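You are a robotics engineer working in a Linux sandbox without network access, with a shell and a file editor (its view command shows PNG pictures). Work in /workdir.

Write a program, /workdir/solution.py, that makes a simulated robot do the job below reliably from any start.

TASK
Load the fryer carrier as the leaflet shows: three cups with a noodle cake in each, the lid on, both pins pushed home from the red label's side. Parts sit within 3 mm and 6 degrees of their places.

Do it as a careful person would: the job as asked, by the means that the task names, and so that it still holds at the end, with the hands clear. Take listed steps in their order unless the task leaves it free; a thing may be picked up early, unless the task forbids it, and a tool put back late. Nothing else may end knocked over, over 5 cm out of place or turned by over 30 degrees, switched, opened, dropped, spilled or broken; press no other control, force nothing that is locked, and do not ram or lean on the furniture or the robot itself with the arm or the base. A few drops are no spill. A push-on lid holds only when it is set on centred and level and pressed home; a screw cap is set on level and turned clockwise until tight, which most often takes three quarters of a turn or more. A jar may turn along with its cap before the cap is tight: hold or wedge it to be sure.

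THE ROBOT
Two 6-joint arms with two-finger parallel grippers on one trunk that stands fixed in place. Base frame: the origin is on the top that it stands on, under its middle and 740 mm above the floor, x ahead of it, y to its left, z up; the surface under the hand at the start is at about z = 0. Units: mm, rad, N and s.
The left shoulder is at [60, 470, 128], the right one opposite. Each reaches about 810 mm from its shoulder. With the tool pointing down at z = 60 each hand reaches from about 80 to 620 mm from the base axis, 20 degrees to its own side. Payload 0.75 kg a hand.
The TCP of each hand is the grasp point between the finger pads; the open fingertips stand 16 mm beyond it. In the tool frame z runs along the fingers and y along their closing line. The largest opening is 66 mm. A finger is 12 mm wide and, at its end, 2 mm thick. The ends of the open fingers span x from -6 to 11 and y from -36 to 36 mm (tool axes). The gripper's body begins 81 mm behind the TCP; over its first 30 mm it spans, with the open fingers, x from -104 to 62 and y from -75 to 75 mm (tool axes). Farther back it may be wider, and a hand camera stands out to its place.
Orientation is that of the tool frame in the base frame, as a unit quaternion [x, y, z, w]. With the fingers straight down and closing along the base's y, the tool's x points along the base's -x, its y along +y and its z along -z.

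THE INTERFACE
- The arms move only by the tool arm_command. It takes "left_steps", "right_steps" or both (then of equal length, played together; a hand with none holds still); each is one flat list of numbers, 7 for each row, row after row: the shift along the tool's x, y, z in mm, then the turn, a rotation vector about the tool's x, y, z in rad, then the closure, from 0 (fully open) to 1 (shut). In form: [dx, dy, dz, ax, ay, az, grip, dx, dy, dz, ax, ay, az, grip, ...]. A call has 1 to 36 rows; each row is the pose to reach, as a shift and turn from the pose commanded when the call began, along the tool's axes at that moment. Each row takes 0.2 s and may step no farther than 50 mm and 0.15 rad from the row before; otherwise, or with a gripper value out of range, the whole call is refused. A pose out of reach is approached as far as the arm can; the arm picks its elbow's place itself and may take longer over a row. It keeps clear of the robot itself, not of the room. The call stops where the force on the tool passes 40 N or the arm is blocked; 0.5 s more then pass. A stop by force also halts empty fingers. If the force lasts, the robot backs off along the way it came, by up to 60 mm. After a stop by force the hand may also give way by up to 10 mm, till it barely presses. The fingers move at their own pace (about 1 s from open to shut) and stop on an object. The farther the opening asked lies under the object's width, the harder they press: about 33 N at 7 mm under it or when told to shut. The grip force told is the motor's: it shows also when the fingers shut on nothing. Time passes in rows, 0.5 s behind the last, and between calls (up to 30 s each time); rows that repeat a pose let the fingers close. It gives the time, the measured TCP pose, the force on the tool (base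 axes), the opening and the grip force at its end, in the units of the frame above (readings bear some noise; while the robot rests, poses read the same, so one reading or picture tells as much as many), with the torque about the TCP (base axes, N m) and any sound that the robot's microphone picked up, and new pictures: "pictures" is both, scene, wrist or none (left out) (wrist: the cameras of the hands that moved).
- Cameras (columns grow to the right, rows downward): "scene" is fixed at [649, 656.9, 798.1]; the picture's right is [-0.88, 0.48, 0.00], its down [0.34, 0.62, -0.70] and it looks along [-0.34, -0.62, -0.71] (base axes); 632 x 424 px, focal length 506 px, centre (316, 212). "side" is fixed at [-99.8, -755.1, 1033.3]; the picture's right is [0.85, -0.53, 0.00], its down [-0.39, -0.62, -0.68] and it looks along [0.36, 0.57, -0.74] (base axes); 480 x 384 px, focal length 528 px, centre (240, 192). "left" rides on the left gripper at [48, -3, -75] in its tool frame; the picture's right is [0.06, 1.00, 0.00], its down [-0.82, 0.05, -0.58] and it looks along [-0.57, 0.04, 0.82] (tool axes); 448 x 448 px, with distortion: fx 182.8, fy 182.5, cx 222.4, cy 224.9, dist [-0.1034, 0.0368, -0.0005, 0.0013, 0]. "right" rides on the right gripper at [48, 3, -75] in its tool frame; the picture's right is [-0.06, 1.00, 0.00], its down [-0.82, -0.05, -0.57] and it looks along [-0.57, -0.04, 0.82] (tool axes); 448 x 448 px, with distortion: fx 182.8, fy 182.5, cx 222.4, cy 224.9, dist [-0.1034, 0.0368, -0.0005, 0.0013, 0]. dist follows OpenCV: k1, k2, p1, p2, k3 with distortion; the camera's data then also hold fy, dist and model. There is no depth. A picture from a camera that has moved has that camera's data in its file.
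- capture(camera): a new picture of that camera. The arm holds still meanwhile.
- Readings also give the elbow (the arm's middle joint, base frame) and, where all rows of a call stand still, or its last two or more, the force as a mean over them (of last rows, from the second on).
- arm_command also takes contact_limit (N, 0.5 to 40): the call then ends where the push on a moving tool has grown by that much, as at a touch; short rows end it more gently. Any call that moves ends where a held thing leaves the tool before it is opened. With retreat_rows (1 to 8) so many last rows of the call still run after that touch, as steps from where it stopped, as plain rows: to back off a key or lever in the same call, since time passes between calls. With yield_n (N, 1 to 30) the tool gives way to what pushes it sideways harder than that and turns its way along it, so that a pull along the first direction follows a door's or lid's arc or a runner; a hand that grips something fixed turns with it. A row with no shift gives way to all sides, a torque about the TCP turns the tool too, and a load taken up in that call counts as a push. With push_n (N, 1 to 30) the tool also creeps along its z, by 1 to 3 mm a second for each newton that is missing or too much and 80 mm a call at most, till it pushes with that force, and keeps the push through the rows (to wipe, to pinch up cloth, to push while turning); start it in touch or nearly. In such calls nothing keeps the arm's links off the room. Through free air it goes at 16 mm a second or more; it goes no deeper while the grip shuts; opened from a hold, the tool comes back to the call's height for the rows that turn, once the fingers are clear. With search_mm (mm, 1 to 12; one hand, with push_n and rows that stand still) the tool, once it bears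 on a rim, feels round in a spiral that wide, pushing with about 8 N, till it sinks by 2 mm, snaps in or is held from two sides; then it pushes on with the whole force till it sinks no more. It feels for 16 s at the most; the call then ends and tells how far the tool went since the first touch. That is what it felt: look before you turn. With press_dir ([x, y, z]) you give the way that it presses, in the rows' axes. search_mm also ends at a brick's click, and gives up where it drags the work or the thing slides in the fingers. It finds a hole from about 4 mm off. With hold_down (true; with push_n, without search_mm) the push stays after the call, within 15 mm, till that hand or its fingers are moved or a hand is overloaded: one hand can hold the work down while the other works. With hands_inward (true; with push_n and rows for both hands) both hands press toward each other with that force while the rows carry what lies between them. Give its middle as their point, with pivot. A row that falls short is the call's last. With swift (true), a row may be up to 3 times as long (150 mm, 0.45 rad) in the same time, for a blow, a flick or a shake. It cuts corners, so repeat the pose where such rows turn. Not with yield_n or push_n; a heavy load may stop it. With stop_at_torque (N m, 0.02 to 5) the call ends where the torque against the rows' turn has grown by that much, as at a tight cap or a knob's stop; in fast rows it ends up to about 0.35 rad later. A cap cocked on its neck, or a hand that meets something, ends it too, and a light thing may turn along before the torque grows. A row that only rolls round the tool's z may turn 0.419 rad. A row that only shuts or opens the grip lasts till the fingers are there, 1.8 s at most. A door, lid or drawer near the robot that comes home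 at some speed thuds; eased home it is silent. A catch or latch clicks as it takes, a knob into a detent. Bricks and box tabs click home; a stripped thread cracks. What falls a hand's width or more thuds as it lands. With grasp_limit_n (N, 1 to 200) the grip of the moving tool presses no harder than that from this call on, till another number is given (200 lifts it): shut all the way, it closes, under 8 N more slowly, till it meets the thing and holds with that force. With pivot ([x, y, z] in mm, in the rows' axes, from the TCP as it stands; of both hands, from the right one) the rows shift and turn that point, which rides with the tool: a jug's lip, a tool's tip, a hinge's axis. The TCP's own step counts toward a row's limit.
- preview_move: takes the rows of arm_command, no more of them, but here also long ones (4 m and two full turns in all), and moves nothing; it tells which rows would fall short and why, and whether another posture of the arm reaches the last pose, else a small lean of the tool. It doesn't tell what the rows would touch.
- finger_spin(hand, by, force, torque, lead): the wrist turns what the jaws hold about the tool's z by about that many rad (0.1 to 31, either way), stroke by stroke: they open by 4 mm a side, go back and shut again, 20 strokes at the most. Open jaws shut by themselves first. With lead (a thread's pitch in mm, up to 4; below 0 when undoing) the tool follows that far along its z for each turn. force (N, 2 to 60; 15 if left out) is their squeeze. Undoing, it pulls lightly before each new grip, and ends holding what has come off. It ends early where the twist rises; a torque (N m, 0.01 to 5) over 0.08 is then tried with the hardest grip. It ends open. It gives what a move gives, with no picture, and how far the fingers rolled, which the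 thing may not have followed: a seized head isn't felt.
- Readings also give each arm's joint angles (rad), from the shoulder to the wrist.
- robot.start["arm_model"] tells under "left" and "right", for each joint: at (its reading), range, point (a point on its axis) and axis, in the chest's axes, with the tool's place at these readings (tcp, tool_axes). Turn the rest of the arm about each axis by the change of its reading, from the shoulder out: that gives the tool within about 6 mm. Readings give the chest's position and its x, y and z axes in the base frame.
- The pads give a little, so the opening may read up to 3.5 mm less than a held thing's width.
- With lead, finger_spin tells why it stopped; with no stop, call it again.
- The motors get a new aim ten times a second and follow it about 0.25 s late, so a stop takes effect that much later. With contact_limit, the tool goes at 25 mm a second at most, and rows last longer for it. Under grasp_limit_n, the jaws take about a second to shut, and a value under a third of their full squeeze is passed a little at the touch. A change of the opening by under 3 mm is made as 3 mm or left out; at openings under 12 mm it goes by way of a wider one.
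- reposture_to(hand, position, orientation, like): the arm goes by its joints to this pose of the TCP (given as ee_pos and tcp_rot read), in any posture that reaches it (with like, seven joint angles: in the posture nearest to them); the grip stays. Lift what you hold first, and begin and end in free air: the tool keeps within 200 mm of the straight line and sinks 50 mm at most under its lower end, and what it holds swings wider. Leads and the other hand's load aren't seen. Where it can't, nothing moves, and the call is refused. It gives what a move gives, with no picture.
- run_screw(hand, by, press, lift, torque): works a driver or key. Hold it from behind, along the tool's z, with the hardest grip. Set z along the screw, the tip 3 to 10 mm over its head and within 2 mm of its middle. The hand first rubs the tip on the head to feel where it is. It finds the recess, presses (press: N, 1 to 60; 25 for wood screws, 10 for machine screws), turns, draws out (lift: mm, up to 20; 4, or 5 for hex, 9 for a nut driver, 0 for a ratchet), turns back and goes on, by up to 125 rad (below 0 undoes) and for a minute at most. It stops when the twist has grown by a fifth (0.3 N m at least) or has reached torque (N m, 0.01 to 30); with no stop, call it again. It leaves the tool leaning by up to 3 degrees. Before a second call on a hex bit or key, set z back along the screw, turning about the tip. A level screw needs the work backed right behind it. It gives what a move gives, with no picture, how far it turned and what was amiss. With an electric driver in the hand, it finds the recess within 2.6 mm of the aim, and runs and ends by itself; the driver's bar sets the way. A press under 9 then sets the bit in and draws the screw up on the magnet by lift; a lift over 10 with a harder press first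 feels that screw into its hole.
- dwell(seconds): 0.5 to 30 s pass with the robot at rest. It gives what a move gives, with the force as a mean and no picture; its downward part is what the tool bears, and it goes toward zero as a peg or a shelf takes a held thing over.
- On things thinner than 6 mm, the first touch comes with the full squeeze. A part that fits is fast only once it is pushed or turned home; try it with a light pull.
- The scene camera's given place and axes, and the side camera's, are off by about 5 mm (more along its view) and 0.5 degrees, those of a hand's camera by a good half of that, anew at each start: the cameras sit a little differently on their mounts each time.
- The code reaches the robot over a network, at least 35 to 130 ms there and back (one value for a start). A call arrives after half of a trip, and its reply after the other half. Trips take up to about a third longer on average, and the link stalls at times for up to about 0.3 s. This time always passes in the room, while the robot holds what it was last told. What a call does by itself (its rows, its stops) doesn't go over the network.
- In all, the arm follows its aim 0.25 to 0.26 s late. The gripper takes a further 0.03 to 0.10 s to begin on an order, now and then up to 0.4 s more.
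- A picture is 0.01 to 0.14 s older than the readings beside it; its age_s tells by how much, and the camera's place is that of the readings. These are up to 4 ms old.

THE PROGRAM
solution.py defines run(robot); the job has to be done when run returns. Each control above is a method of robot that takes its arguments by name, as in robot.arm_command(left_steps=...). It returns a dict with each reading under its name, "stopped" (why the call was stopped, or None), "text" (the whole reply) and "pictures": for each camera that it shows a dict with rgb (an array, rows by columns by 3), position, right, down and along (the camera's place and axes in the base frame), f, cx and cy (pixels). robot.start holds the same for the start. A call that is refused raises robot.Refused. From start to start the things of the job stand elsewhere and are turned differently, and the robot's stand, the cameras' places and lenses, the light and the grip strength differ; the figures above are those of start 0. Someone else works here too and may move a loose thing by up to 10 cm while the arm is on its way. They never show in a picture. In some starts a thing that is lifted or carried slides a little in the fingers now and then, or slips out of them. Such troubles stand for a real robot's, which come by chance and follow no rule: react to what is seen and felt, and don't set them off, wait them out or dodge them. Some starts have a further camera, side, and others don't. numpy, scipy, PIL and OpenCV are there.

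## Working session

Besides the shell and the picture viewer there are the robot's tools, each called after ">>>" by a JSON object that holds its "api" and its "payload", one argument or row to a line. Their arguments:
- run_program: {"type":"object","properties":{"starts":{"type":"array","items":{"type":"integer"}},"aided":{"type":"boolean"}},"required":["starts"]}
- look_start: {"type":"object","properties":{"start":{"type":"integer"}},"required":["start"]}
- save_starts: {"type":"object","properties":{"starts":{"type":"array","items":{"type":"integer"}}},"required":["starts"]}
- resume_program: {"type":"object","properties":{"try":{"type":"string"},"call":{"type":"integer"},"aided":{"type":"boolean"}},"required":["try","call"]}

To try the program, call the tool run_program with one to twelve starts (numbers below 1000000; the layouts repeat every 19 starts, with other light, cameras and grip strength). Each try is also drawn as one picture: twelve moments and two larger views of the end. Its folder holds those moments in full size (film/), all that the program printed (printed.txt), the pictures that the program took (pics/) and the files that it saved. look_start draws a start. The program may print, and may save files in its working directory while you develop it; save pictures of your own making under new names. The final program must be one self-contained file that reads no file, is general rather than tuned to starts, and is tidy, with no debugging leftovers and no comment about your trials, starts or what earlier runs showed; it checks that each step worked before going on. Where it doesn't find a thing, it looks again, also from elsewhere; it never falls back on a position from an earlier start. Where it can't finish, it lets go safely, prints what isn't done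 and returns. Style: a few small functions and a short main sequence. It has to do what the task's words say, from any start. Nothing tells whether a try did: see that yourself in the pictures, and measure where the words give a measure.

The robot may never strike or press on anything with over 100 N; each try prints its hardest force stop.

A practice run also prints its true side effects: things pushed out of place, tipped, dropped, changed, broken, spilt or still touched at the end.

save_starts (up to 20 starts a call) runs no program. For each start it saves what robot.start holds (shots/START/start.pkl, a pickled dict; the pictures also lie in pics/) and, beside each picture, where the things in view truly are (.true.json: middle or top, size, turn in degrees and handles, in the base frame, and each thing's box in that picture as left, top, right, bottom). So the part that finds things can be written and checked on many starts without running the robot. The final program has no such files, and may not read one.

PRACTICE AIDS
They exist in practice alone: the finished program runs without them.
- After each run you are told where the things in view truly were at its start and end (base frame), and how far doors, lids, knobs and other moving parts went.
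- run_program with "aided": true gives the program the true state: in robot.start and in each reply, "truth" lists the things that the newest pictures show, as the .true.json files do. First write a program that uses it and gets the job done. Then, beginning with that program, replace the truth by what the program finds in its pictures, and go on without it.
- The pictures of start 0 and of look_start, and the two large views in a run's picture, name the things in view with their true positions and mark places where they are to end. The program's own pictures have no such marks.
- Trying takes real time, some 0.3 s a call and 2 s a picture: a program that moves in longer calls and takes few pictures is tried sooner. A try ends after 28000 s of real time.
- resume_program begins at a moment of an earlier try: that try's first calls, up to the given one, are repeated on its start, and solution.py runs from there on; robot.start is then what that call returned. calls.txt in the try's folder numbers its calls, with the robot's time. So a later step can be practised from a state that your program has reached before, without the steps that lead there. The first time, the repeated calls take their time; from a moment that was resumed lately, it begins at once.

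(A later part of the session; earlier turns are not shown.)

```bash
cd /workdir && cat src/p2_view.py src/p3_belief.py
```

```text
# ---------------------------------------------------------------- pictures

class View:
    """One picture, and fits of outlines to its edges. Poses here are in the camera's frame."""

    def __init__(self, picture, arm=None):
        self.picture, self.arm = picture, arm
        self.size = np.array(picture["rgb"].shape[1::-1])
        self.lab = cv2.cvtColor(picture["rgb"].astype(np.float32) / 255, cv2.COLOR_RGB2Lab)
        self.given = np.eye(4)
        self.given[:3] = np.array([picture[key] for key in ("right", "down", "along", "position")]).T
        self.given = twist(step_of(self.given))
        self.joints = arm.joints if arm else None
        self.masked = self.finger_mask() if arm else np.zeros(self.size[::-1], bool)
        self.cache = {}

    def camera(self, state=None):
        return self.arm.tool(self.joints, state) @ self.arm.mount(state) if self.arm else self.given

    def project(self, points):
        lens = self.picture
        depth = np.maximum(points[..., 2], 1)
        x, y = points[..., 0] / depth, points[..., 1] / depth
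        k1, k2, p1, p2 = (float(k) for k in lens.get("dist", np.zeros(5))[:4])
        r = np.minimum(x * x + y * y, 6)
        bulge = 1 + k1 * r + k2 * r * r
        u = lens["f"] * (x * bulge + 2 * p1 * x * y + p2 * (r + 2 * x * x)) + lens["cx"]
        v = lens.get("fy", lens["f"]) * (y * bulge + 2 * p2 * x * y + p1 * (r + 2 * y * y)) + lens["cy"]
        return np.stack([u, v], -1)

    def cells(self, points):
        """Rows and columns of the points' pixels; what is outside lands on the border."""
        pixel = np.clip(self.project(points) + 0.5, 0, self.size - 1).astype(int)
        return pixel[..., 1], pixel[..., 0]

    def shows(self, points):
        pixel = self.project(points)
        inside = (points[..., 2] > 15) & (pixel > 3).all(-1) & (pixel < self.size - 4).all(-1)
        return inside & ~self.masked[self.cells(points)]

    def finger_mask(self):
        mask = np.zeros(self.size[::-1], np.uint8)
        mask[340:] = 1
        ridge, tip, heel, root = FINGER
        blade = [tip, heel, root, (10, 40, -65), 1.4 * ridge - 0.4 * tip, tip]
        knuckle = [root, (26, 7, -42), (26, 30, -42), (28, 33, -52), (25, 50, -65), root]
        for corners, side in itertools.product((blade, knuckle), (-1, 1)):
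            points = (path(corners)[:, :3] + (0, self.arm.gap / 2, 0)) * (1, side, 1)
            pixels = self.project(carry(inv(self.arm.mount()), points))
            cv2.fillPoly(mask, [np.clip(pixels, -2000, 2000).astype(np.int32)], 1)
        return cv2.dilate(mask, np.ones((9, 9), np.uint8)) > 0

    def yellow(self):
        """1 where the picture has the colour of noodles or brass."""
        light, a, b = cv2.split(cv2.GaussianBlur(self.lab, (0, 0), 0.8))
        return np.clip(((b - 0.6 * abs(a + 1)) / (light + 25) - 0.1) / 0.1, 0, 1)

    def gradients(self, layer):
        if layer not in self.cache:
            if layer == "yellow":
                solid = cv2.morphologyEx(self.yellow(), cv2.MORPH_CLOSE, np.ones((5, 5), np.uint8))
                image = cv2.GaussianBlur(cv2.merge([solid * 30] * 3), (0, 0), 2)
            else:
                image = cv2.GaussianBlur(self.lab * np.float32([1, 2, 1.2]), (0, 0), 0.6)
            self.cache[layer] = [cv2.Sobel(image, cv2.CV_32F, k, 1 - k, scale=1 / 8) for k in (1, 0)]
        return self.cache[layer]

    def edge_map(self, layer, blur):
        """For each pixel and each of 12 directions: how much an edge runs nearby, beyond mere clutter."""
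        if (layer, 0) not in self.cache:
            gx, gy = self.gradients(layer)
            xx, xy, yy = (cv2.GaussianBlur(g.sum(2), (0, 0), 0.7) for g in (gx * gx, gx * gy, gy * gy))
            angle, size = np.arctan2(2 * xy, xx - yy) / 2, np.sqrt(np.hypot(xx - yy, 2 * xy))
            v, u = np.indices(size.shape, np.float32)
            beside = [cv2.remap(size, u + s * np.cos(angle), v + s * np.sin(angle), cv2.INTER_LINEAR)
                      for s in (-1, 1)]
            edge = (size >= np.maximum(*beside)) * (size > 0.7) * ~self.masked * size ** 2 / (size ** 2 + 4)
            away = angle[..., None] - np.arange(12, dtype=np.float32) * np.pi / 12
            self.cache[layer, 0] = edge[..., None] * np.exp(5 * np.cos(2 * away) - 5)
        if (layer, blur) not in self.cache:
            near = np.tanh(cv2.GaussianBlur(self.cache[layer, 0], (0, 0), blur) * 3 * blur)
            near -= 0.7 * near.mean(2, keepdims=True) + 0.1
            near[self.masked] = near[[0, -1]] = near[:, [0, -1]] = 0
            self.cache[layer, blur] = near
        return self.cache[layer, blur]

    def strokes(self, pose, outline):
        """The strokes in the picture: points, pixels, normals, lengths, and how a step moves them."""
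        points = carry(pose, outline[:, :3])
        pixels = self.project(points)
        along = (self.project(points + 0.05 * outline[:, 3:] @ pose[:3, :3].T) - pixels) / 0.05
        lengths = norm(along, axis=1) + 1e-9
        normals = np.c_[-along[:, 1], along[:, 0]] / lengths[:, None]
        slope = np.stack([((self.project(points + 0.05 * e) - pixels) * normals).sum(1) / 0.05
                          for e in np.eye(3)], 1)
        return points, pixels, normals, np.minimum(lengths, 6), np.c_[slope, np.cross(points, slope)]

    def edges_across(self, layer, pixels, normals, span):
        """Offsets and strengths of the edges that each normal crosses."""
        offsets = np.arange(-span, span + 0.1, 0.5)
        across = 0
        for aside in (-1.2, 0, 1.2):
            at = (pixels + aside * normals[:, ::-1] * (1, -1))[:, None] + offsets[:, None] * normals[:, None]
            gx, gy = (cv2.remap(g, at.astype(np.float32), None, cv2.INTER_CUBIC) for g in self.gradients(layer))
            across = across + (gx * normals[:, None, :1] + gy * normals[:, None, 1:]) / 3
        size = norm(across, axis=2)
        a, b, c = size[:, :-2], size[:, 1:-1], size[:, 2:]
        peak = (b > a) & (b >= c) & (b > 0.6)
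        return offsets[1:-1] + peak * (a - c) / np.minimum(a - 2 * b + c, -1e-6) / 4, peak * b ** 2 / (b ** 2 + 4)

    def rough_poses(self, outline, layer, guess, cov):
        """The best few poses of a random search around the guess."""
        outline = outline[self.shows(carry(guess, outline[:, :3]))]
        if len(outline) < 10:
            return []
        points, _, normals, _, slopes = self.strokes(guess, outline[::1 + len(outline) // 220])
        direction = np.round(np.arctan2(normals[:, 1], normals[:, 0]) / np.pi * 12).astype(int) % 12
        motion, prior = slopes.T @ slopes / len(slopes), inv(cov)

        def merit(steps, blur):
            turned = points @ Rotation.from_rotvec(steps[:, 3:]).as_matrix().transpose(0, 2, 1)
            cells = self.cells((turned + steps[:, None, :3]).astype(np.float32))
            return self.edge_map(layer, blur)[(*cells, direction)].mean(1) - 0.004 * (steps @ prior * steps).sum(1)

        steps, seeds = RANDOM.multivariate_normal(np.zeros(6), cov, 3000), [np.zeros(6)]
        for step in steps[np.argsort(-merit(steps, 4))[:300]]:
            if len(seeds) < 12 and all((step - seed) @ motion @ (step - seed) > 9 for seed in seeds):
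                seeds.append(step)
        seeds = np.array(seeds)
        for blur in (4, 4, 2.5, 2.5, 2.5, 1.5, 1.5, 1.5):
            scatter = np.linalg.cholesky(inv(motion * 8 / blur ** 2 + 4 * prior))
            trials = seeds[:, None] + RANDOM.normal(size=(len(seeds), 50, 6)) @ scatter.T
            trials[:, 0] = seeds
            merits = merit(trials.reshape(-1, 6), blur).reshape(len(seeds), -1)
            seeds = trials[np.arange(len(seeds)), merits.argmax(1)]
        return [twist(seeds[k]) @ guess for k in np.argsort(-merits.max(1))[:3]]

    def polish(self, outline_at, layer, pose, guess, cov):
        fit, prior = Fit(guess), inv(cov)
        ragged = 2.2 * self.picture["f"] / norm(guess[:3, 3]) if layer == "yellow" else 0
        for blur in np.hypot((2, 1.4, 1, 0.8, 0.8), ragged):
            outline = outline_at(pose)
            outline = outline[self.shows(carry(pose, outline[:, :3]))]
            if len(outline) < 10:
                return Fit(guess)
            _, pixels, normals, lengths, slopes = self.strokes(pose, outline)
            offsets, strengths = self.edges_across(layer, pixels, normals, int(3 * blur + 2))
            step, so_far = np.zeros(6), step_of(pose @ inv(guess))
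            for _ in range(6):
                pull = strengths * np.exp(-0.5 * ((offsets - (slopes @ step)[:, None]) / blur) ** 2)
                total = pull.sum(1) + 1e-9
                support = total / (total + 0.25)
                weighed = slopes.T * support * lengths / (20 * blur ** 2)
                fit.information, evidence = weighed @ slopes, weighed @ ((pull * offsets).sum(1) / total)
                step = np.linalg.solve(4 * fit.information + prior, 4 * evidence - prior @ so_far)
            pose = twist(step) @ pose
        so_far = step_of(pose @ inv(guess))
        fit.pose, fit.evidence = pose, evidence - fit.information @ step
        fit.length, fit.score = lengths.sum(), support @ lengths / lengths.sum()
        fit.merit = fit.score - 0.004 * so_far @ prior @ so_far
        return fit

    def fit(self, outline_at, layer, guess, cov):
        """Fit an outline, given as a function of the pose, near a guess of known covariance."""
        starts = [guess] + self.rough_poses(outline_at(guess), layer, guess, cov)
        return max((self.polish(outline_at, layer, pose, guess, cov) for pose in starts), key=lambda f: f.merit)


class Fit:
    """A fitted pose, the share of the outline that lies on edges, and what the edges tell of the pose."""

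    def __init__(self, pose):
        self.pose, self.score, self.merit, self.length = pose, 0.0, -1.0, 0.0
        self.information, self.evidence = np.zeros((6, 6)), np.zeros(6)


# ---------------------------------------------------------------- what is known

class Belief:
    """A Kalman filter over the errors of the arms and the places of the things."""

    def __init__(self):
        self.state, self.cov = np.zeros(0), np.zeros((0, 0))

    def add(self, mean, deviation):
        slot = len(self.state) + np.arange(len(mean))
        self.state, self.cov = np.r_[self.state, mean], np.pad(self.cov, (0, len(mean)))
        self.loosen(slot, deviation)
        return slot

    def loosen(self, slot, deviation):
        self.cov[slot, slot] += np.square(deviation)

    def reset(self, slot, mean):
        self.state[slot] = mean
        self.cov[slot] = self.cov[:, slot] = 0

    def slopes(self, seen, slots, state):
        """How the pose that seen(state) predicts moves with the state."""
        back, slopes = inv(seen(state)), np.zeros((6, len(state)))
        for k in slots:
            slopes[:, k] = step_of(seen(state + 1e-3 * (np.arange(len(state)) == k)) @ back) / 1e-3
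        return slopes

    def expected_spread(self, seen, slots, noise):
        slopes = self.slopes(seen, slots, self.state)
        return slopes @ self.cov @ slopes.T + noise

    def learn(self, seen, slots, noise, fit):
        state = self.state
        for _ in range(3):
            slopes = self.slopes(seen, slots, state)
            expected = slopes @ self.cov @ slopes.T + noise
            surprise = step_of(fit.pose @ inv(seen(state))) + slopes @ (state - self.state)
            gain = self.cov @ slopes.T @ inv(fit.information @ expected + np.eye(6))
            state = self.state + gain @ (fit.information @ surprise + fit.evidence)
        cov = self.cov - gain @ fit.information @ slopes @ self.cov
        self.state, self.cov = state, (cov + cov.T) / 2


class Thing:
    """A thing that lies level on its own, rides in a hand, or sits in the carrier."""

    def __init__(self, belief, kind):
        self.belief, self.kind = belief, kind
        self.slot = belief.add(np.zeros(3), np.zeros(3))
        self.found, self.holder, self.seat = False, None, None

    def put(self, pose, shift, degrees):
        self.found, self.holder, self.seat = True, None, None
        self.belief.reset(self.slot, (*pose[:2, 3], yaw_of(pose)))
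        self.loosen(shift, degrees)

    def loosen(self, shift, degrees):
        self.belief.loosen(self.slot, (shift, shift, np.radians(degrees) * (self.kind.turns < ROUND)))

    def attach(self, holder, seat):
        self.holder, self.seat = holder, seat

    def lose(self):
        self.found, self.holder, self.seat = False, None, None

    def pose(self, state=None):
        if self.holder:
            return self.holder.pose() @ self.seat
        x, y, yaw = (self.belief.state if state is None else state)[self.slot]
        return flat(x, y, self.kind.rest, yaw)
```

```bash
cd /workdir && cat src/p4_arm.py src/p5_cell.py src/p6_search.py
```

```text
# ---------------------------------------------------------------- arms

JOINTS = [0, 1, 3, 4, 5, 6]
STRETCH = 585
OPEN = 66.0


class Arm:
    """Kinematics with the learnt errors, and moves that allow for the joints' friction."""

    def __init__(self, cell, side):
        self.cell, self.side, self.belief = cell, side, cell.belief
        model, chest = cell.reply["arm_model"][side], np.array(cell.reply["chest position"])
        self.zero = np.array(model["at"])[JOINTS]
        self.limits = np.array(model["range"])[JOINTS] + (0.1, -0.1)
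        self.pivots = np.array(model["point"])[JOINTS] + chest
        self.axes = np.array([axis / norm(axis) for axis in np.array(model["axis"])[JOINTS]])
        self.rest = frame(model["tcp"] + chest, turn_of(np.array(model["tool_axes"]).T))
        self.shoulder, self.wrist_length = self.pivots[1], norm(self.rest[:3, 3] - self.pivots[4])
        self.given_mount = inv(self.chain(self.joints)[0]) @ View(cell.reply["pictures"][side]).given
        degrees = np.radians([1, 1.2, 1.2, 3, 3, 3] + [0.35] * 6 + [0.4] * 3)
        self.slot = self.belief.add(np.zeros(21), np.r_[degrees, 3, 3, 3, np.radians([0.3] * 3)])
        self.play, self.opening, self.load, self.bracing = np.zeros(6), OPEN, None, False

    @property
    def joints(self):
        return np.array(self.cell.reply[self.side + "_joint angles"])[JOINTS]

    @property
    def gap(self):
        return self.cell.reply[self.side + "_finger_gap"]

    def chain(self, joints):
        """The ideal arm's tool pose, its Jacobian, and a point on each joint's axis."""
        pose, axes, pivots = np.eye(4), [], []
        for axis, pivot, angle in zip(self.axes, self.pivots, joints - self.zero):
            axes.append(pose[:3, :3] @ axis)
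            pivots.append(carry(pose, pivot))
            joint = frame(turn=axis * angle)
            joint[:3, 3] = pivot - joint[:3, :3] @ pivot
            pose = pose @ joint
        pose = pose @ self.rest
        return pose, np.vstack([np.cross(axes, pose[:3, 3] - pivots).T, np.transpose(axes)]), pivots

    def error(self, joints, state=None):
        """How far the joints truly stand from their readings: offset, scale and sag."""
        learnt = (self.belief.state if state is None else state)[self.slot]
        error = learnt[:6] + learnt[6:12] * (joints - (1, 0.3, 1.3, 0, 1.5, 0.5))
        error[[1, 2, 4]] += learnt[12:15] * np.sin(np.cumsum(joints[[1, 2, 4]]))
        return error

    def tool(self, joints, state=None):
        return self.chain(joints + self.error(joints, state))[0]

    def pose(self):
        return self.tool(self.joints)

    def mount(self, state=None):
        return self.given_mount @ twist((self.belief.state if state is None else state)[self.slot[15:]])

    def hull(self, joints, gap):
        """Spheres around the hand and the forearm: a centre and a radius each."""
        tool, _, pivots = self.chain(joints + self.error(joints))
        hand = carry(tool, hand_points(round(gap)))
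        links = path([pivots[2], pivots[4], carry(tool, (0, 0, -115))], 35)[:, :3]
        return np.vstack([np.c_[hand, np.zeros(len(hand))], np.c_[links, np.full(len(links), 42)]])

    def stretch(self, pose):
        return norm(carry(pose, (0, 0, -self.wrist_length)) - self.shoulder)

    def bearing(self, point):
        return np.arctan2(point[1] - self.shoulder[1], point[0] - self.shoulder[0])

    def lean_into_reach(self, pose):
        """The pose with its fingers swung outward just enough to be reached."""
        bearing = self.bearing(pose[:3, 3])
        axis = np.array((np.sin(bearing), -np.cos(bearing), 0))
        for lean in np.radians(np.arange(0, 60, 0.5)):
            leaning = frame(turn=axis * lean) @ pose
            leaning[:3, 3] = pose[:3, 3]
            if self.stretch(leaning) <= STRETCH:
                return leaning
        return pose

    def solve(self, pose, near=None):
        """Joint readings that bring the tool to the pose, or None."""
        pose = self.lean_into_reach(pose)
        joints = np.array((self.bearing(pose[:3, 3]) * self.axes[0, 2], 0.2, 1.4, 0, 1.5, 0))
        if near is None:
            joints[5] = step_of(inv(self.chain(joints)[0]) @ pose)[5] * np.sign(self.chain(joints)[1][5, 5]) * -1
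        else:
            joints = near + self.error(near)
        for _ in range(25):
            reached, jacobian, _ = self.chain(joints)
            step = np.linalg.solve(jacobian, gap_between(pose, reached))
            joints = joints + step * min(1, 0.4 / (abs(step).max() + 1e-12))
            if abs(step).max() < 1e-4:
                if near is None:
                    joints[5] = (joints[5] + np.pi) % (2 * np.pi) - np.pi
                joints = joints - self.error(joints - self.error(joints))
                return joints if (joints > self.limits[:, 0]).all() and (joints < self.limits[:, 1]).all() else None
        return None

    def softness(self, joints):
        """How far the command lies beyond the joints: by their sag, and either way by their friction."""
        lever = abs(self.chain(joints)[1][2, 1]) / 300
        return np.array([(0, 15 - 17 * lever, 0, 0, -4, 0), (2.2, 6.5 + 7.5 * lever, 8, 2.5, 3.5, 3.5)]) / 1000

    def send(self, rows, **options):
        closure = float(np.clip(1 - self.opening / OPEN, 0, 1))
        numbers = [float(number) for row in rows for number in (*row, closure)]
        self.cell.reply = self.cell.robot.arm_command(**{self.side + "_steps": numbers}, **options)
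        return self.cell.reply["stopped"]

    def follow(self, course, **options):
        """Run through joint readings, a row each."""
        while course:
            start = before = self.joints
            play, (sag, friction) = self.play, self.softness(start)
            back, rows = inv(self.chain(start + sag + play * friction)[0]), []
            while course and len(rows) < 34 and (not rows or norm(rows[-1][3:]) < 2.4):
                joints, course = course[0], course[1:]
                play, (sag, friction) = np.clip(play + (joints - before) / 0.0012, -1, 1), self.softness(joints)
                target = step_of(back @ self.chain(joints + sag + play * friction)[0])
                last, before = rows[-1] if rows else np.zeros(6), joints
                parts = int(max(norm((target - last)[:3]) / 48, norm((target - last)[3:]) / 0.145)) + 1
                rows += list(np.linspace(last, target, parts + 1)[1:])
            stopped = self.send(rows + rows[-1:], **options)
            self.play = np.clip(play + (before - self.joints) / friction, -1, 1)
            self.belief.loosen(self.slot[:6], np.radians(0.06) * np.sqrt(abs(self.joints - start)))
            if stopped:
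                self.play = np.zeros(6)
                raise Setback(f"the {self.side} arm {stopped}")

    def slide(self, pose, pace=12.0, **options):
        """Go straight to the pose, by pace mm a row."""
        start, course = self.pose(), [self.joints]
        way = gap_between(pose, start)
        count = int(max(norm(way[:3]) / pace, norm(way[3:]) / 0.1)) + 1
        for share in np.arange(1, count + 1) / count:
            between = frame(turn=share * way[3:]) @ start
            between[:3, 3] = start[:3, 3] + share * way[:3]
            course.append(self.solve(between, course[-1]))
            if course[-1] is None:
                raise Setback("the way is out of reach")
        self.follow(course[1:], **options)

    def settle(self, pose, within, tries=8, point=(0, 0, 0)):
        """Go to the pose until a point of the tool is off by less than within, given along each base axis."""
        pose = self.lean_into_reach(pose)
        for _ in range(tries):
            miss = carry(pose, point) - carry(self.pose(), point)
            if norm(miss / within) < 1 and norm(gap_between(pose, self.pose())[3:]) < 0.025:
                return True
            self.slide(pose)
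        return False

    def rise(self, height, pace=15.0):
        """Go straight up to a height."""
        pose = raised(self.pose(), height - self.pose()[2, 3])
        for _ in range(3):
            if self.pose()[2, 3] < height - 12:
                self.slide(pose, pace)

    def set_fingers(self, opening, force=200):
        self.opening = opening
        self.send([np.zeros(6)] * 4, grasp_limit_n=force)


# ---------------------------------------------------------------- the robot and its table

CRUISE, DRAWN_IN = 165, (-0.45, 2.0, 1.59)
GOOD = 0.5


def fit_noise(kind, pose):
    """What a fit may be off by although the outline lies on the edges. A cake's size tells little of its distance."""
    noise = spread(0.3, 0.1) + moved_spread(pose, spread((0.1, 0.1, 0.4), (0.2, 0.2, 0.05)))
    if kind is CAKE:
        sight = np.r_[carry(pose, (0, 0, CAKE_HEIGHT / 2)), 0, 0, 0]
        noise += 0.04 * np.outer(sight, sight) + moved_spread(pose, spread(0.7, (3, 3, 0)))
    return noise


class Cell:
    """The robot, its latest reply, and the things around it."""

    def __init__(self, robot):
        self.robot, self.reply, self.belief = robot, robot.start, Belief()
        self.arms = [Arm(self, side) for side in ("left", "right")]
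        self.fixed_cameras = [name for name in ("scene", "side") if name in robot.start["pictures"]]
        self.fixtures = drum(44, 0, 85) + drum(25, 0, 800)
        for arm in self.arms:
            self.fixtures += drum(105, 0, 22, *arm.shoulder[:2]) + drum(70, 0, 90, *arm.shoulder[:2])
        kinds = [CARRIER, LEAFLET, LID, DISH, *[CAKE] * 3, *[CUP] * 3, *[PIN] * 2]
        self.things = [Thing(self.belief, kind) for kind in kinds]
        self.carrier, _, self.lid = self.things[:3]

    def known(self, kind=None):
        return [thing for thing in self.things if thing.found and kind in (None, thing.kind)
                and (thing.holder is not self.carrier or self.carrier.found)]

    def other(self, arm):
        return self.arms[arm is self.arms[0]]

    def capture(self, camera):
        arm = camera if isinstance(camera, Arm) else None
        name = arm.side if arm else camera
        return View(self.robot.capture(camera=name)["pictures"][name], arm)

    def outline_of(self, thing, view):
        """The thing's outline as a function of its pose in the view, less what other things hide."""
        camera = view.camera()
        others = [(inv(other.pose()) @ camera, other.kind.blocks) for other in self.known() if other is not thing]
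        others += [(inv(arm.pose()) @ camera, HAND) for arm in self.arms if arm is not view.arm]

        def outline_at(pose):
            outline = thing.kind.outline(inv(pose)[:3, 3])
            for to_other, blocks in others:
                outline = outline[~hidden(carry(to_other @ pose, outline[:, :3]), to_other[:3, 3], blocks, 1.0)]
            return outline
        return outline_at

    def observe(self, view, thing, shift=4, degrees=2):
        """Fit a loose thing that may have moved by so much, and learn from it; False if it isn't seen."""
        def seen(state):
            return inv(view.camera(state)) @ thing.pose(state)

        slots, guess = np.r_[view.arm.slot, thing.slot], seen(self.belief.state)
        noise = fit_noise(thing.kind, guess)
        still = self.belief.expected_spread(seen, slots, noise)
        moved = still + moved_spread(guess, spread((shift, shift, 0), (0, 0, degrees)))
        fit = view.fit(self.outline_of(thing, view), thing.kind.layer, guess, moved)
        if fit.score < GOOD or fit.length < 60:
            return False
        told = fit.information @ step_of(fit.pose @ inv(guess)) + fit.evidence
        if told @ (inv(inv(moved) + fit.information) - inv(inv(still) + fit.information)) @ told > 10:
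            thing.loosen(2 * shift, 2 * degrees)
        self.belief.learn(seen, slots, noise, fit)
        return True

    def measure(self, view, thing, pose, cov):
        """Fit a thing near a pose in the base frame; returns the fitted pose and its score."""
        camera = view.camera()
        guess = inv(camera) @ pose
        moved, noise = moved_spread(guess, cov), fit_noise(thing.kind, guess)
        fit = view.fit(self.outline_of(thing, view), thing.kind.layer, guess, moved + noise)
        step = moved @ inv(moved + noise) @ step_of(fit.pose @ inv(guess))
        return camera @ twist(step) @ guess, fit.score if fit.length > 60 else 0.0

    def clearance(self, spheres, ignore=(), other_arm=None):
        """The least room between some spheres and what stands on the table, or the spheres of another arm."""
        points, radii = spheres[:, :3], spheres[:, 3]
        rooms = [60, (distance_to(points, self.fixtures) - radii).min()]
        for thing in self.known():
            local = carry(inv(thing.pose()), points)
            if thing not in ignore and (norm(local, axis=1) - radii).min() < thing.kind.radius + 60:
                rooms.append((distance_to(local, thing.kind.blocks) - radii).min())
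        if other_arm is not None:
            rooms.append((cdist(points, other_arm[:, :3]) - radii[:, None] - other_arm[:, 3]).min() - 20)
        return min(rooms)

    def room_on(self, arm, course):
        """The least room that the arm and its load have along a course of joint readings."""
        other, rooms = self.other(arm), []
        for joints in course:
            spheres = arm.hull(joints, arm.gap)
            if arm.load:
                load = carry(arm.tool(joints) @ arm.load.seat, arm.load.kind.points)
                spheres = np.vstack([spheres, np.c_[load, np.zeros(len(load))]])
            rooms.append(self.clearance(spheres, [arm.load], other.hull(other.joints, other.gap)))
        return min(rooms)

    def travel(self, arm, pose):
        """Go over the things to a pose high above the table, drawing in as far as the way needs."""
        arm.rise(CRUISE - 10, 25)
        start, goal = arm.joints, arm.solve(pose)
        if goal is None:
            raise Setback("a place is out of reach")
        sweep = abs(goal - start)
        count = int(max(sweep[:3].max() / 0.06, (sweep[5] + sweep[0]) / 0.11, sweep.max() / 0.11)) + 2
        shares = (1 - np.cos(np.arange(1, count + 1) / count * np.pi)) / 2
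        enough = min(20, self.room_on(arm, [start, goal]) - 3)
        options = []
        for draw_in in (min(0.3, 0.3 * sweep[0]), 0.5, 0.8, 1):
            course = [start + share * (goal - start) for share in shares]
            for joints, share in zip(course, shares):
                joints[[1, 2, 4]] += draw_in * np.sin(np.pi * share) * (DRAWN_IN - joints[[1, 2, 4]])
            options.append((self.room_on(arm, course[::2]), course))
            if options[-1][0] > enough:
                break
        arm.follow(max(options, key=lambda option: option[0])[1])

    def park(self, arm):
        pose = hand_down((arm.shoulder[0] + 250, arm.shoulder[1], 230), 0)
        if norm(gap_between(pose, arm.pose())[:3]) > 40:
            self.travel(arm, pose)

    def go_above(self, arm, pose):
        """Bring the arm over a pose, with the other arm out of the way unless it holds the carrier."""
        if not self.other(arm).bracing:
            self.park(self.other(arm))
        self.travel(arm, raised(pose, max(CRUISE - pose[2, 3], 0)))


def find_fingers(cell, arm, view):
    """Learn where the camera sits on the hand from the fingers' outline."""
    def seen(state):
        return inv(arm.mount(state))

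    view.masked[:] = False
    outline, noise = finger_outline(arm.gap), spread(0.3, 0.02)
    cov = cell.belief.expected_spread(seen, arm.slot, noise)
    fit = view.fit(lambda pose: outline, "plain", seen(None), cov)
    if fit.score > 0.65:
        cell.belief.learn(seen, arm.slot, noise, fit)
    return fit.score > 0.65


# ---------------------------------------------------------------- finding things

# Bearing from the left shoulder, radius and the camera's heading; the right arm mirrors them.
LOOKOUTS = ((-0.95, 380, -0.5), (-1.45, 270, -2.5), (-0.55, 430, 0.1), (-0.1, 370, -0.2), (-0.3, 240, -1.7))
# Back from the carrier, aside of it, height, heading and pitch.
CALIBRATION = ((30, 0, 200, 0, 0), (10, 30, 150, 1.2, 0), (10, -30, 150, -1.2, 0), (110, 0, 145, 0, 0.3),
               (50, 0, 145, 0.4, -0.1))


def lookout(arm, bearing, radius, heading, height=310):
    return flat(*arm.shoulder[:2], 0, bearing) @ frame((radius, 0, height), (0, -0.25, 0)) \
        @ hand_down((0, 0, 0), heading - bearing)


def look_around(cell, arms):
    """Pictures of the whole table, from places that differ a little each time."""
    views = []
    for arm in arms:
        side = np.sign(arm.shoulder[1])
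        for bearing, radius, heading in LOOKOUTS + RANDOM.uniform(-1, 1, (len(LOOKOUTS), 3)) * (0.05, 15, 0.2):
            cell.go_above(arm, lookout(arm, side * bearing, radius, side * heading))
            views.append(cell.capture(arm))
        cell.park(arm)
    return views + [cell.capture(name) for name in cell.fixed_cameras]


def identify(cell, views, kinds=None):
    pass


def find_missing(cell, views=(), kinds=(CARRIER, CUP, CAKE, LID, PIN)):
    """Look, and look again from elsewhere, until all things of these kinds are found."""
    for rounds_left in (2, 1, 0):
        identify(cell, views, kinds)
        missing = {thing.kind.name for thing in cell.things if not thing.found and thing.kind in kinds}
        if not missing:
            return
        if rounds_left:
            views = look_around(cell, cell.arms)
    raise Setback("not found: " + ", ".join(sorted(missing)))


def calibrate(cell, arm):
    """Learn the arm's errors by looking at the carrier from several sides."""
    seen = 0
    for back, aside, height, heading, pitch in CALIBRATION:
        centre = cell.carrier.pose()[:3, 3]
        radius = min(norm((centre - arm.shoulder)[:2]), 570) - back
        pose = flat(*arm.shoulder[:2], 0, arm.bearing(centre)) @ hand_down((radius, aside, height), heading, pitch)
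        joints = arm.solve(pose)
        if joints is not None and cell.clearance(arm.hull(joints, OPEN)) > 25:
            cell.park(cell.other(arm))
            cell.travel(arm, pose)
            seen += cell.observe(cell.capture(arm), cell.carrier, 1, 0.5)
    if seen < 3:
        cell.carrier.lose()
        raise Setback("the carrier is not seen well")
```

```bash
cd /workdir && cat src/p7_moves.py src/p8_job.py
```

```text
# ---------------------------------------------------------------- choosing grasps

# Height and heading of the pinch on the part, the width felt, the opening, the force, and the height over
# its seat at which the part is lined up.
Grasp = collections.namedtuple("Grasp", "height heading width opening force entry")
GRASPS = {CUP: Grasp(33, 0, 55, OPEN, 12, 21), CAKE: Grasp(27, 0, 40, OPEN, 3, 48),
          LID: Grasp(17, np.pi / 2, 15.6, 40, 200, 31), PIN: Grasp(1.5, 0, 17.5, 36, 200, 0)}
PINCH = frame((2.5, 0, 10))
PITCHES = (0.05, 0.25, 0.45, 0.62, 0.78, 0.9)
Plan = collections.namedtuple("Plan", "cost arm thing grip")


def grip_on(kind, pitch, reverse=False):
    """The tool's pose in the part's frame."""
    return hand_down((0, 0, GRASPS[kind].height), GRASPS[kind].heading + np.pi * reverse, pitch) @ inv(PINCH)


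def turns_of(kind):
    return [flat(0, 0, 0, 2 * np.pi * k / kind.turns) for k in range(kind.turns)]


def effort(cell, arm, pose, gap, ignore=(), other_arm=None):
    """How awkward a pose of the hand is; infinite where it can't be taken."""
    stretch = arm.stretch(pose)
    joints = arm.solve(pose) if 200 < stretch < STRETCH - 8 else None
    if joints is None or arm.solve(raised(pose, CRUISE - pose[2, 3]), joints) is None:
        return np.inf
    room = cell.clearance(arm.hull(joints, gap), ignore, other_arm)
    if room < 1:
        return np.inf
    tilt = np.arccos(-pose[2, 2])
    return 10 / room + max(stretch - 520, 0) / 30 + tilt + abs(joints[3]) + (joints[5] / 2.7) ** 6


def best_turn(cell, arm, thing, pose, grip):
    """The easiest way to have the part at a pose with this grip: its effort, and the turn about the upright."""
    gap = GRASPS[thing.kind].opening
    return min(((effort(cell, arm, pose @ turn @ grip, gap, [thing]), turn) for turn in turns_of(thing.kind)),
               key=lambda option: option[0])


def plan_move(cell, thing, start, goal, arms, reverse=False):
    best = Plan(np.inf, None, thing, None)
    for arm, pitch in itertools.product(arms, PITCHES):
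        grip = grip_on(thing.kind, pitch, reverse)
        cost = best_turn(cell, arm, thing, goal, grip)[0] if 2 * pitch < best.cost else np.inf
        if cost + pitch < best.cost:
            more, turn = best_turn(cell, arm, thing, start, grip)
            if cost + more < best.cost:
                best = Plan(cost + more, arm, thing, turn @ grip)
    return best


def free_spots(cell, thing):
    """Bare places for the part, first those that both arms reach best."""
    spots = sorted(itertools.product(range(70, 500, 30), range(-300, 301, 30)),
                   key=lambda spot: max(norm(spot - arm.shoulder[:2]) for arm in cell.arms))
    for x, y in spots:
        poses = [flat(x, y, thing.kind.rest * (thing.kind is PIN), k * np.pi / 4)
                 for k in range(8 // thing.kind.turns or 1)]
        for pose in poses:
            points = carry(pose, thing.kind.points)
            if cell.clearance(np.c_[points, np.zeros(len(points))], [thing]) > 25:
                yield pose


def plan_relay(cell, things, goal, arms):
    """A move to a spot from which one of the arms can bring the part to the goal."""
    options = []
    for spot in itertools.islice(free_spots(cell, things[0]), 200):
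        onward = plan_move(cell, things[0], spot, goal, arms).cost
        for thing, reverse in itertools.product(things, (False, True)) if onward < np.inf else ():
            plan = plan_move(cell, thing, thing.pose(), spot, cell.arms, reverse)
            if plan.arm:
                options.append((plan.cost + onward, plan, spot))
        if len(options) >= 20:
            break
    if not options:
        raise Setback(f"no way to reach the {things[0].kind.name}")
    return min(options, key=lambda option: option[0])[1:]


# ---------------------------------------------------------------- handling

def check_load(cell, arm, view):
    """Measure how the part sits in the fingers."""
    thing = arm.load
    if abs(arm.gap - GRASPS[thing.kind].width) < 6:
        for shift, degrees in ((2, 3), (7, 15)):
            sliding = spread((shift, 0.4, shift), (1, degrees, 1))
            pose, score = cell.measure(view, thing, thing.pose(), moved_spread(inv(thing.seat) @ PINCH, sliding))
            if score > GOOD + 0.05:
                thing.seat = inv(arm.pose()) @ pose
                return
    raise Setback(f"the {thing.kind.name} has slipped")


def look(cell, arm, thing, shift=4, degrees=2):
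    """Check the hand's load and the place of a thing on the table in a new picture."""
    view = cell.capture(arm)
    if arm.load:
        check_load(cell, arm, view)
    if not cell.observe(view, thing, shift, degrees) and not cell.observe(view, thing, 12, 8):
        thing.lose()
        raise Setback(f"the {thing.kind.name} is not where it was")
    return view


def lower(arm, pose, within=1.5):
    """Go down to a pose without overshooting it; False if the hand is held up."""
    if arm.pose()[2, 3] > pose[2, 3] + 12:
        arm.slide(raised(pose, 7), 6)
    for _ in range(4):
        arm.slide(pose, 4)
        if arm.pose()[2, 3] < pose[2, 3] + within:
            return True
    return False


def pick(cell, plan):
    arm, thing, grasp = plan.arm, plan.thing, GRASPS[plan.thing.kind]
    over = thing.kind.points[:, 2].max() - grasp.height + 18
    cell.go_above(arm, thing.pose() @ plan.grip)
    arm.set_fingers(grasp.opening)
    planned = thing.pose()
    look(cell, arm, thing, 6, 4)
    arm.slide(raised(thing.pose() @ plan.grip, over + 15), 20)
    look(cell, arm, thing)
    pose = thing.pose() @ plan.grip
    if norm(gap_between(thing.pose(), planned)[:3]) > 3 and effort(cell, arm, pose, arm.gap, [thing]) == np.inf:
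        raise Setback(f"the {thing.kind.name} needs another grasp")
    arm.settle(raised(pose, over), (1.5, 1.5, 4))
    if not lower(arm, pose, 2):
        raise Setback(f"the hand doesn't get down to the {thing.kind.name}")
    arm.settle(pose, (2, 2, 2), 3)
    arm.set_fingers(0, grasp.force)
    if abs(arm.gap - grasp.width) > 5:
        raise Setback(f"the {thing.kind.name} was missed")
    seat = inv(arm.pose()) @ thing.pose()
    seat[1, 3] = 0
    arm.load = thing
    thing.attach(arm, seat)
    arm.rise(pose[2, 3] + 40, 8)
    check_load(cell, arm, cell.capture(arm))


def let_go(arm):
    opening = GRASPS[arm.load.kind].opening if arm.load else OPEN
    arm.set_fingers(opening)
    if arm.gap < opening - 5:
        arm.set_fingers(arm.gap - 4)
    arm.load = None
    arm.rise(arm.pose()[2, 3] + 65)


def put_down(cell, arm, spot):
    thing = arm.load
    spot = spot @ best_turn(cell, arm, thing, spot, inv(thing.seat))[1]
    cell.go_above(arm, spot @ inv(thing.seat))
    arm.slide(raised(spot @ inv(thing.seat), 30), 15)
    check_load(cell, arm, cell.capture(arm))
    lower(arm, raised(spot @ inv(thing.seat), -0.5))
    thing.put(thing.pose(), 3, 3)
    let_go(arm)


def empty_hand(cell, arm):
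    """Set the arm's load down on the nearest bare place."""
    if arm.load:
        spots = sorted(free_spots(cell, arm.load), key=lambda spot: norm((spot - arm.pose())[:2, 3]))
        for spot in spots:
            if best_turn(cell, arm, arm.load, spot, inv(arm.load.seat))[0] < 5:
                return put_down(cell, arm, spot)
        raise Setback(f"no room to set the {arm.load.kind.name} down")


def fetch(cell, kind, seat, arms):
    """Get a loose part into a hand that can bring it to its seat; returns that arm."""
    goal = cell.carrier.pose() @ seat
    for arm in cell.arms:
        if arm in arms and arm.load and arm.load.kind is kind:
            if best_turn(cell, arm, arm.load, goal, inv(arm.load.seat))[0] < np.inf:
                return arm
        empty_hand(cell, arm)
    loose = [thing for thing in cell.known(kind) if not thing.holder]
    if not loose:
        raise Setback(f"no {kind.name} is at hand")
    plan = min((plan_move(cell, thing, thing.pose(), goal, arms) for thing in loose), key=lambda plan: plan.cost)
    if not plan.arm:
        plan, spot = plan_relay(cell, loose, goal, arms)
        pick(cell, plan)
        put_down(cell, plan.arm, spot)
        return fetch(cell, kind, seat, arms)
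    pick(cell, plan)
    return plan.arm


# ---------------------------------------------------------------- the steps of the job

def pin_seat(y, depth=SHANK):
    return flat(depth - 8 - PIN_TIP, y, HOLE)


def seated(cell, kind, y):
    return next((thing for thing in cell.known(kind)
                 if thing.holder is cell.carrier and abs(thing.seat[1, 3] - y) < 20), None)


def is_in_place(cell, view, thing):
    if thing.kind is CAKE:
        top = carry(inv(view.camera()) @ thing.pose(), circle(np.array((0, 0, 36)), 12)[:, :3])
        return view.yellow()[view.cells(top)].mean() > 0.5
    pose, score = cell.measure(view, thing, thing.pose(), spread(1.5, 1.5))
    return score > GOOD - 0.05 and norm((pose - thing.pose())[:3, 3]) < 5


def set_in(cell, kind, y, height):
    """Bring a cup, a cake or the lid to its place in the carrier, and check that it sits there."""
    seat = flat(0, y, height)
    arm = fetch(cell, kind, raised(seat, 25 * (kind is CAKE)), cell.arms)
    thing, entry = arm.load, GRASPS[kind].entry
    turn = best_turn(cell, arm, thing, cell.carrier.pose() @ raised(seat, 25 * (kind is CAKE)), inv(thing.seat))[1]

    def goal(above=0, aside=0):
        return cell.carrier.pose() @ flat(aside, 0, above) @ seat @ turn @ inv(thing.seat)

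    cell.go_above(arm, goal(0, -70 * (kind is LID)))
    look(cell, arm, cell.carrier)
    arm.slide(goal(max(entry + 10, arm.pose()[2, 3] - goal()[2, 3] - 15 if kind is LID else 0)), 15)
    if kind is LID:
        arm.slide(goal(entry + 10), 15)
    look(cell, arm, cell.carrier)
    arm.settle(goal(entry), (0.8, 0.8, 3), 10)
    if kind is CAKE:
        release = goal(RIM + 3.5 - carry(goal(), hand_points(40))[:, 2].min())
        arrived = lower(arm, release) and arm.pose()[2, 3] > release[2, 3] - 2 or arm.settle(release, (2, 2, 1.5), 5)
    else:
        arrived = lower(arm, goal(-1), 3)
        check_load(cell, arm, cell.capture(arm))
        arrived = arrived and (inv(cell.carrier.pose()) @ thing.pose())[2, 3] < height + 4
    cell.carrier.loosen(1, 0.5)
    if not arrived:
        raise Setback(f"the {kind.name} doesn't go in")
    thing.attach(cell.carrier, seat @ turn)
    let_go(arm)
    if not is_in_place(cell, look(cell, arm, cell.carrier), thing):
        thing.lose()
        raise Setback(f"the {kind.name} doesn't sit in its place")


def best_brace(cell, arm, y, pusher, grip):
    """The easiest grip on the lid's knob that leaves room for the hand with the pin: its effort and the grip."""
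    poses = [cell.carrier.pose() @ raised(pin_seat(y, depth), up) @ grip for depth, up in ((22, 0), (-20, 70))]
    hulls = np.vstack([pusher.hull(pusher.solve(pose), GRASPS[PIN].opening) for pose in poses
                       if pusher.solve(pose) is not None])
    grips = [flat(0, -14 * np.sign(y), RIM - 4) @ grip_on(LID, pitch, y < 0) for pitch in PITCHES]
    return min(((effort(cell, arm, cell.carrier.pose() @ grip, 40, cell.known(LID) + cell.known(CUP), hulls), grip)
                for grip in grips), key=lambda option: option[0])


def choose_pusher(cell, y):
    options = [(np.inf, None)]
    for arm, pitch in itertools.product(cell.arms, PITCHES[:4]):
        grip = grip_on(PIN, pitch)
        cost = effort(cell, arm, cell.carrier.pose() @ pin_seat(y, 22) @ grip, GRASPS[PIN].opening)
        if cost < np.inf:
            options.append((cost + best_brace(cell, cell.other(arm), y, arm, grip)[0], arm))
    pusher = min(options, key=lambda option: option[0])[1]
    if not pusher:
        raise Setback("a post is out of reach")
    return pusher


def brace(cell, arm, grip):
    """Grip the lid's knob and hold the carrier down by it."""
    cell.go_above(arm, cell.carrier.pose() @ grip)
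    arm.set_fingers(GRASPS[LID].opening)
    look(cell, arm, cell.carrier)
    pose = cell.carrier.pose() @ grip
    arm.slide(raised(pose, 35), 15)
    arm.settle(raised(pose, 30), (2, 2, 4))
    lower(arm, pose, 2)
    arm.bracing = True
    arm.set_fingers(0)
    if abs(arm.gap - GRASPS[LID].width) > 3:
        raise Setback("the lid's knob was missed")
    arm.send([np.zeros(6)] * 10, push_n=25, hold_down=True, press_dir=[float(v) for v in -arm.pose()[2, :3]])
    cell.carrier.loosen(6, 1.5)


def unbrace(arm):
    if arm.bracing:
        arm.set_fingers(GRASPS[LID].opening)
        arm.bracing = False
        arm.rise(CRUISE - 10)


def insert_pin(cell, arm, y):
    """Feed the pin into its post, look by look, until the gripper can span its head and the post."""
    pin = arm.load

    def goal(depth):
        return cell.carrier.pose() @ pin_seat(y, depth) @ inv(pin.seat)

    cell.go_above(arm, goal(-20))
    look(cell, arm, cell.carrier)
    arm.slide(raised(goal(-20), 12), 15)
    arm.slide(goal(-12), 6)
    look(cell, arm, cell.carrier)
    arm.settle(goal(-3), (1.5, 1.5, 0.8), 8, carry(pin.seat, (PIN_TIP, 0, 0)))
    depths = [-3]
    try:
        while depths[-1] < 20 and (len(depths) < 4 or depths[-1] > depths[-4] + 2.5):
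            arm.slide(goal(depths[-1] + 6), 3)
            look(cell, arm, cell.carrier)
            depths.append((inv(cell.carrier.pose()) @ pin.pose())[0, 3] + 8 + PIN_TIP)
        if depths[-1] < 11:
            raise Setback("the pin doesn't go in")
    except Setback:
        arm.slide(flat(*cell.carrier.pose()[:2, 0] * -(depths[-1] + 18)) @ arm.pose(), 4)
        raise
    pin.attach(cell.carrier, pin_seat(y, depths[-1]))
    let_go(arm)


def squeeze_pin(cell, pin, y):
    """Push the pin home with one finger on its head and the other behind the post, above the hole."""
    span = PIN_HEAD - pin.seat[0, 3] + 8
    grips = [frame((8 - span / 2, y, HOLE), (tilt, 0, 0)) @ frame(turn=(0, -0.11, 0))
             @ hand_down((0, 0, 3), heading) @ frame((-3.5, 0, -16))
             for tilt in np.linspace(-0.6, 0.6, 9) for heading in (-np.pi / 2, np.pi / 2)]
    cost, arm, grip = min(((effort(cell, arm, cell.carrier.pose() @ grip, OPEN, [pin]), arm, grip)
                           for arm in cell.arms for grip in grips), key=lambda option: option[0])
    if cost == np.inf:
        raise Setback("a pin is out of reach")
    cell.go_above(arm, cell.carrier.pose() @ grip)
    arm.set_fingers(OPEN)
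    look(cell, arm, cell.carrier)
    arm.slide(raised(cell.carrier.pose() @ grip, 25), 15)
    look(cell, arm, cell.carrier)
    pose = cell.carrier.pose() @ grip
    arm.settle(raised(pose, 14), (1, 1, 2))
    lower(arm, pose, 0.8)
    arm.settle(pose, (1.5, 1.5, 0.9), 5)
    arm.set_fingers(0, 200)
    arm.send([np.zeros(6)] * 3)
    gap = arm.gap
    arm.set_fingers(min(gap + 12, OPEN))
    arm.rise(pose[2, 3] + 45, 8)
    cell.carrier.loosen(4, 2)
    view = look(cell, arm, cell.carrier)
    pose, score = cell.measure(view, pin, cell.carrier.pose() @ pin_seat(y), spread((6, 1, 1), 2))
    if score < GOOD:
        pin.lose()
        raise Setback("the pin has left its post")
    pin.seat = flat((inv(cell.carrier.pose()) @ pose)[0, 3], y, HOLE)
    if not 38 < gap < 41.5 or pin.seat[0, 3] < pin_seat(y)[0, 3] - 2:
        raise Setback("the pin is not home")


def lock(cell, y):
    if not seated(cell, PIN, y):
        pusher = fetch(cell, PIN, pin_seat(y, 22), [choose_pusher(cell, y)])
        holder = cell.other(pusher)
        cost, grip = best_brace(cell, holder, y, pusher, inv(pusher.load.seat))
        if cost < np.inf:
            brace(cell, holder, grip)
        insert_pin(cell, pusher, y)
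        cell.park(pusher)
        unbrace(holder)
    squeeze_pin(cell, seated(cell, PIN, y), y)


def get_ready(cell):
    views = look_around(cell, cell.arms)
    identify(cell, views, (CARRIER, LEAFLET))
    find_missing(cell, (), (CARRIER,))
    for arm in cell.arms:
        calibrate(cell, arm)
    identify(cell, views, (DISH,))
    find_missing(cell, views)


def recover(cell):
    """Get the hands clear and find whatever has been lost."""
    views = []
    for arm in sorted(cell.arms, key=lambda arm: arm.bracing):
        if arm.load and abs(arm.gap - GRASPS[arm.load.kind].width) >= 6:
            arm.load.lose()
            arm.load = None
        unbrace(arm)
        if not arm.load and arm.gap < 30:
            arm.set_fingers(45)
        if arm.pose()[2, 3] < CRUISE + 20:
            arm.rise(CRUISE + 40)
            views.append(cell.capture(arm))
    find_missing(cell, views)


def attempt(cell, step, *arguments):
    for tries_left in range(5, -1, -1):
        try:
            return step(cell, *arguments)
        except Setback as trouble:
            print("Setback:", trouble)
            if not tries_left:
                raise
            recover(cell)


def run(robot):
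    cell = Cell(robot)
    for arm in cell.arms:
        find_fingers(cell, arm, View(robot.start["pictures"][arm.side], arm))
    steps = [("finding the parts", get_ready),
             *[(f"cup {k}", set_in, CUP, y, FLOOR) for k, y in enumerate(WELLS, 1)],
             *[(f"cake {k}", set_in, CAKE, y, FLOOR + 3.5) for k, y in enumerate(WELLS, 1)],
             ("lid", set_in, LID, 0, RIM),
             *[(f"pin {k}", lock, y) for k, y in enumerate(POSTS, 1)]]
    try:
        while steps:
            attempt(cell, *steps[0][1:])
            print("Done:", steps.pop(0)[0])
    except Setback:
        print("Not done:", ", ".join(step[0] for step in steps))
        for arm in cell.arms:
            empty_hand(cell, arm)
    for arm in cell.arms:
        cell.park(arm)
```

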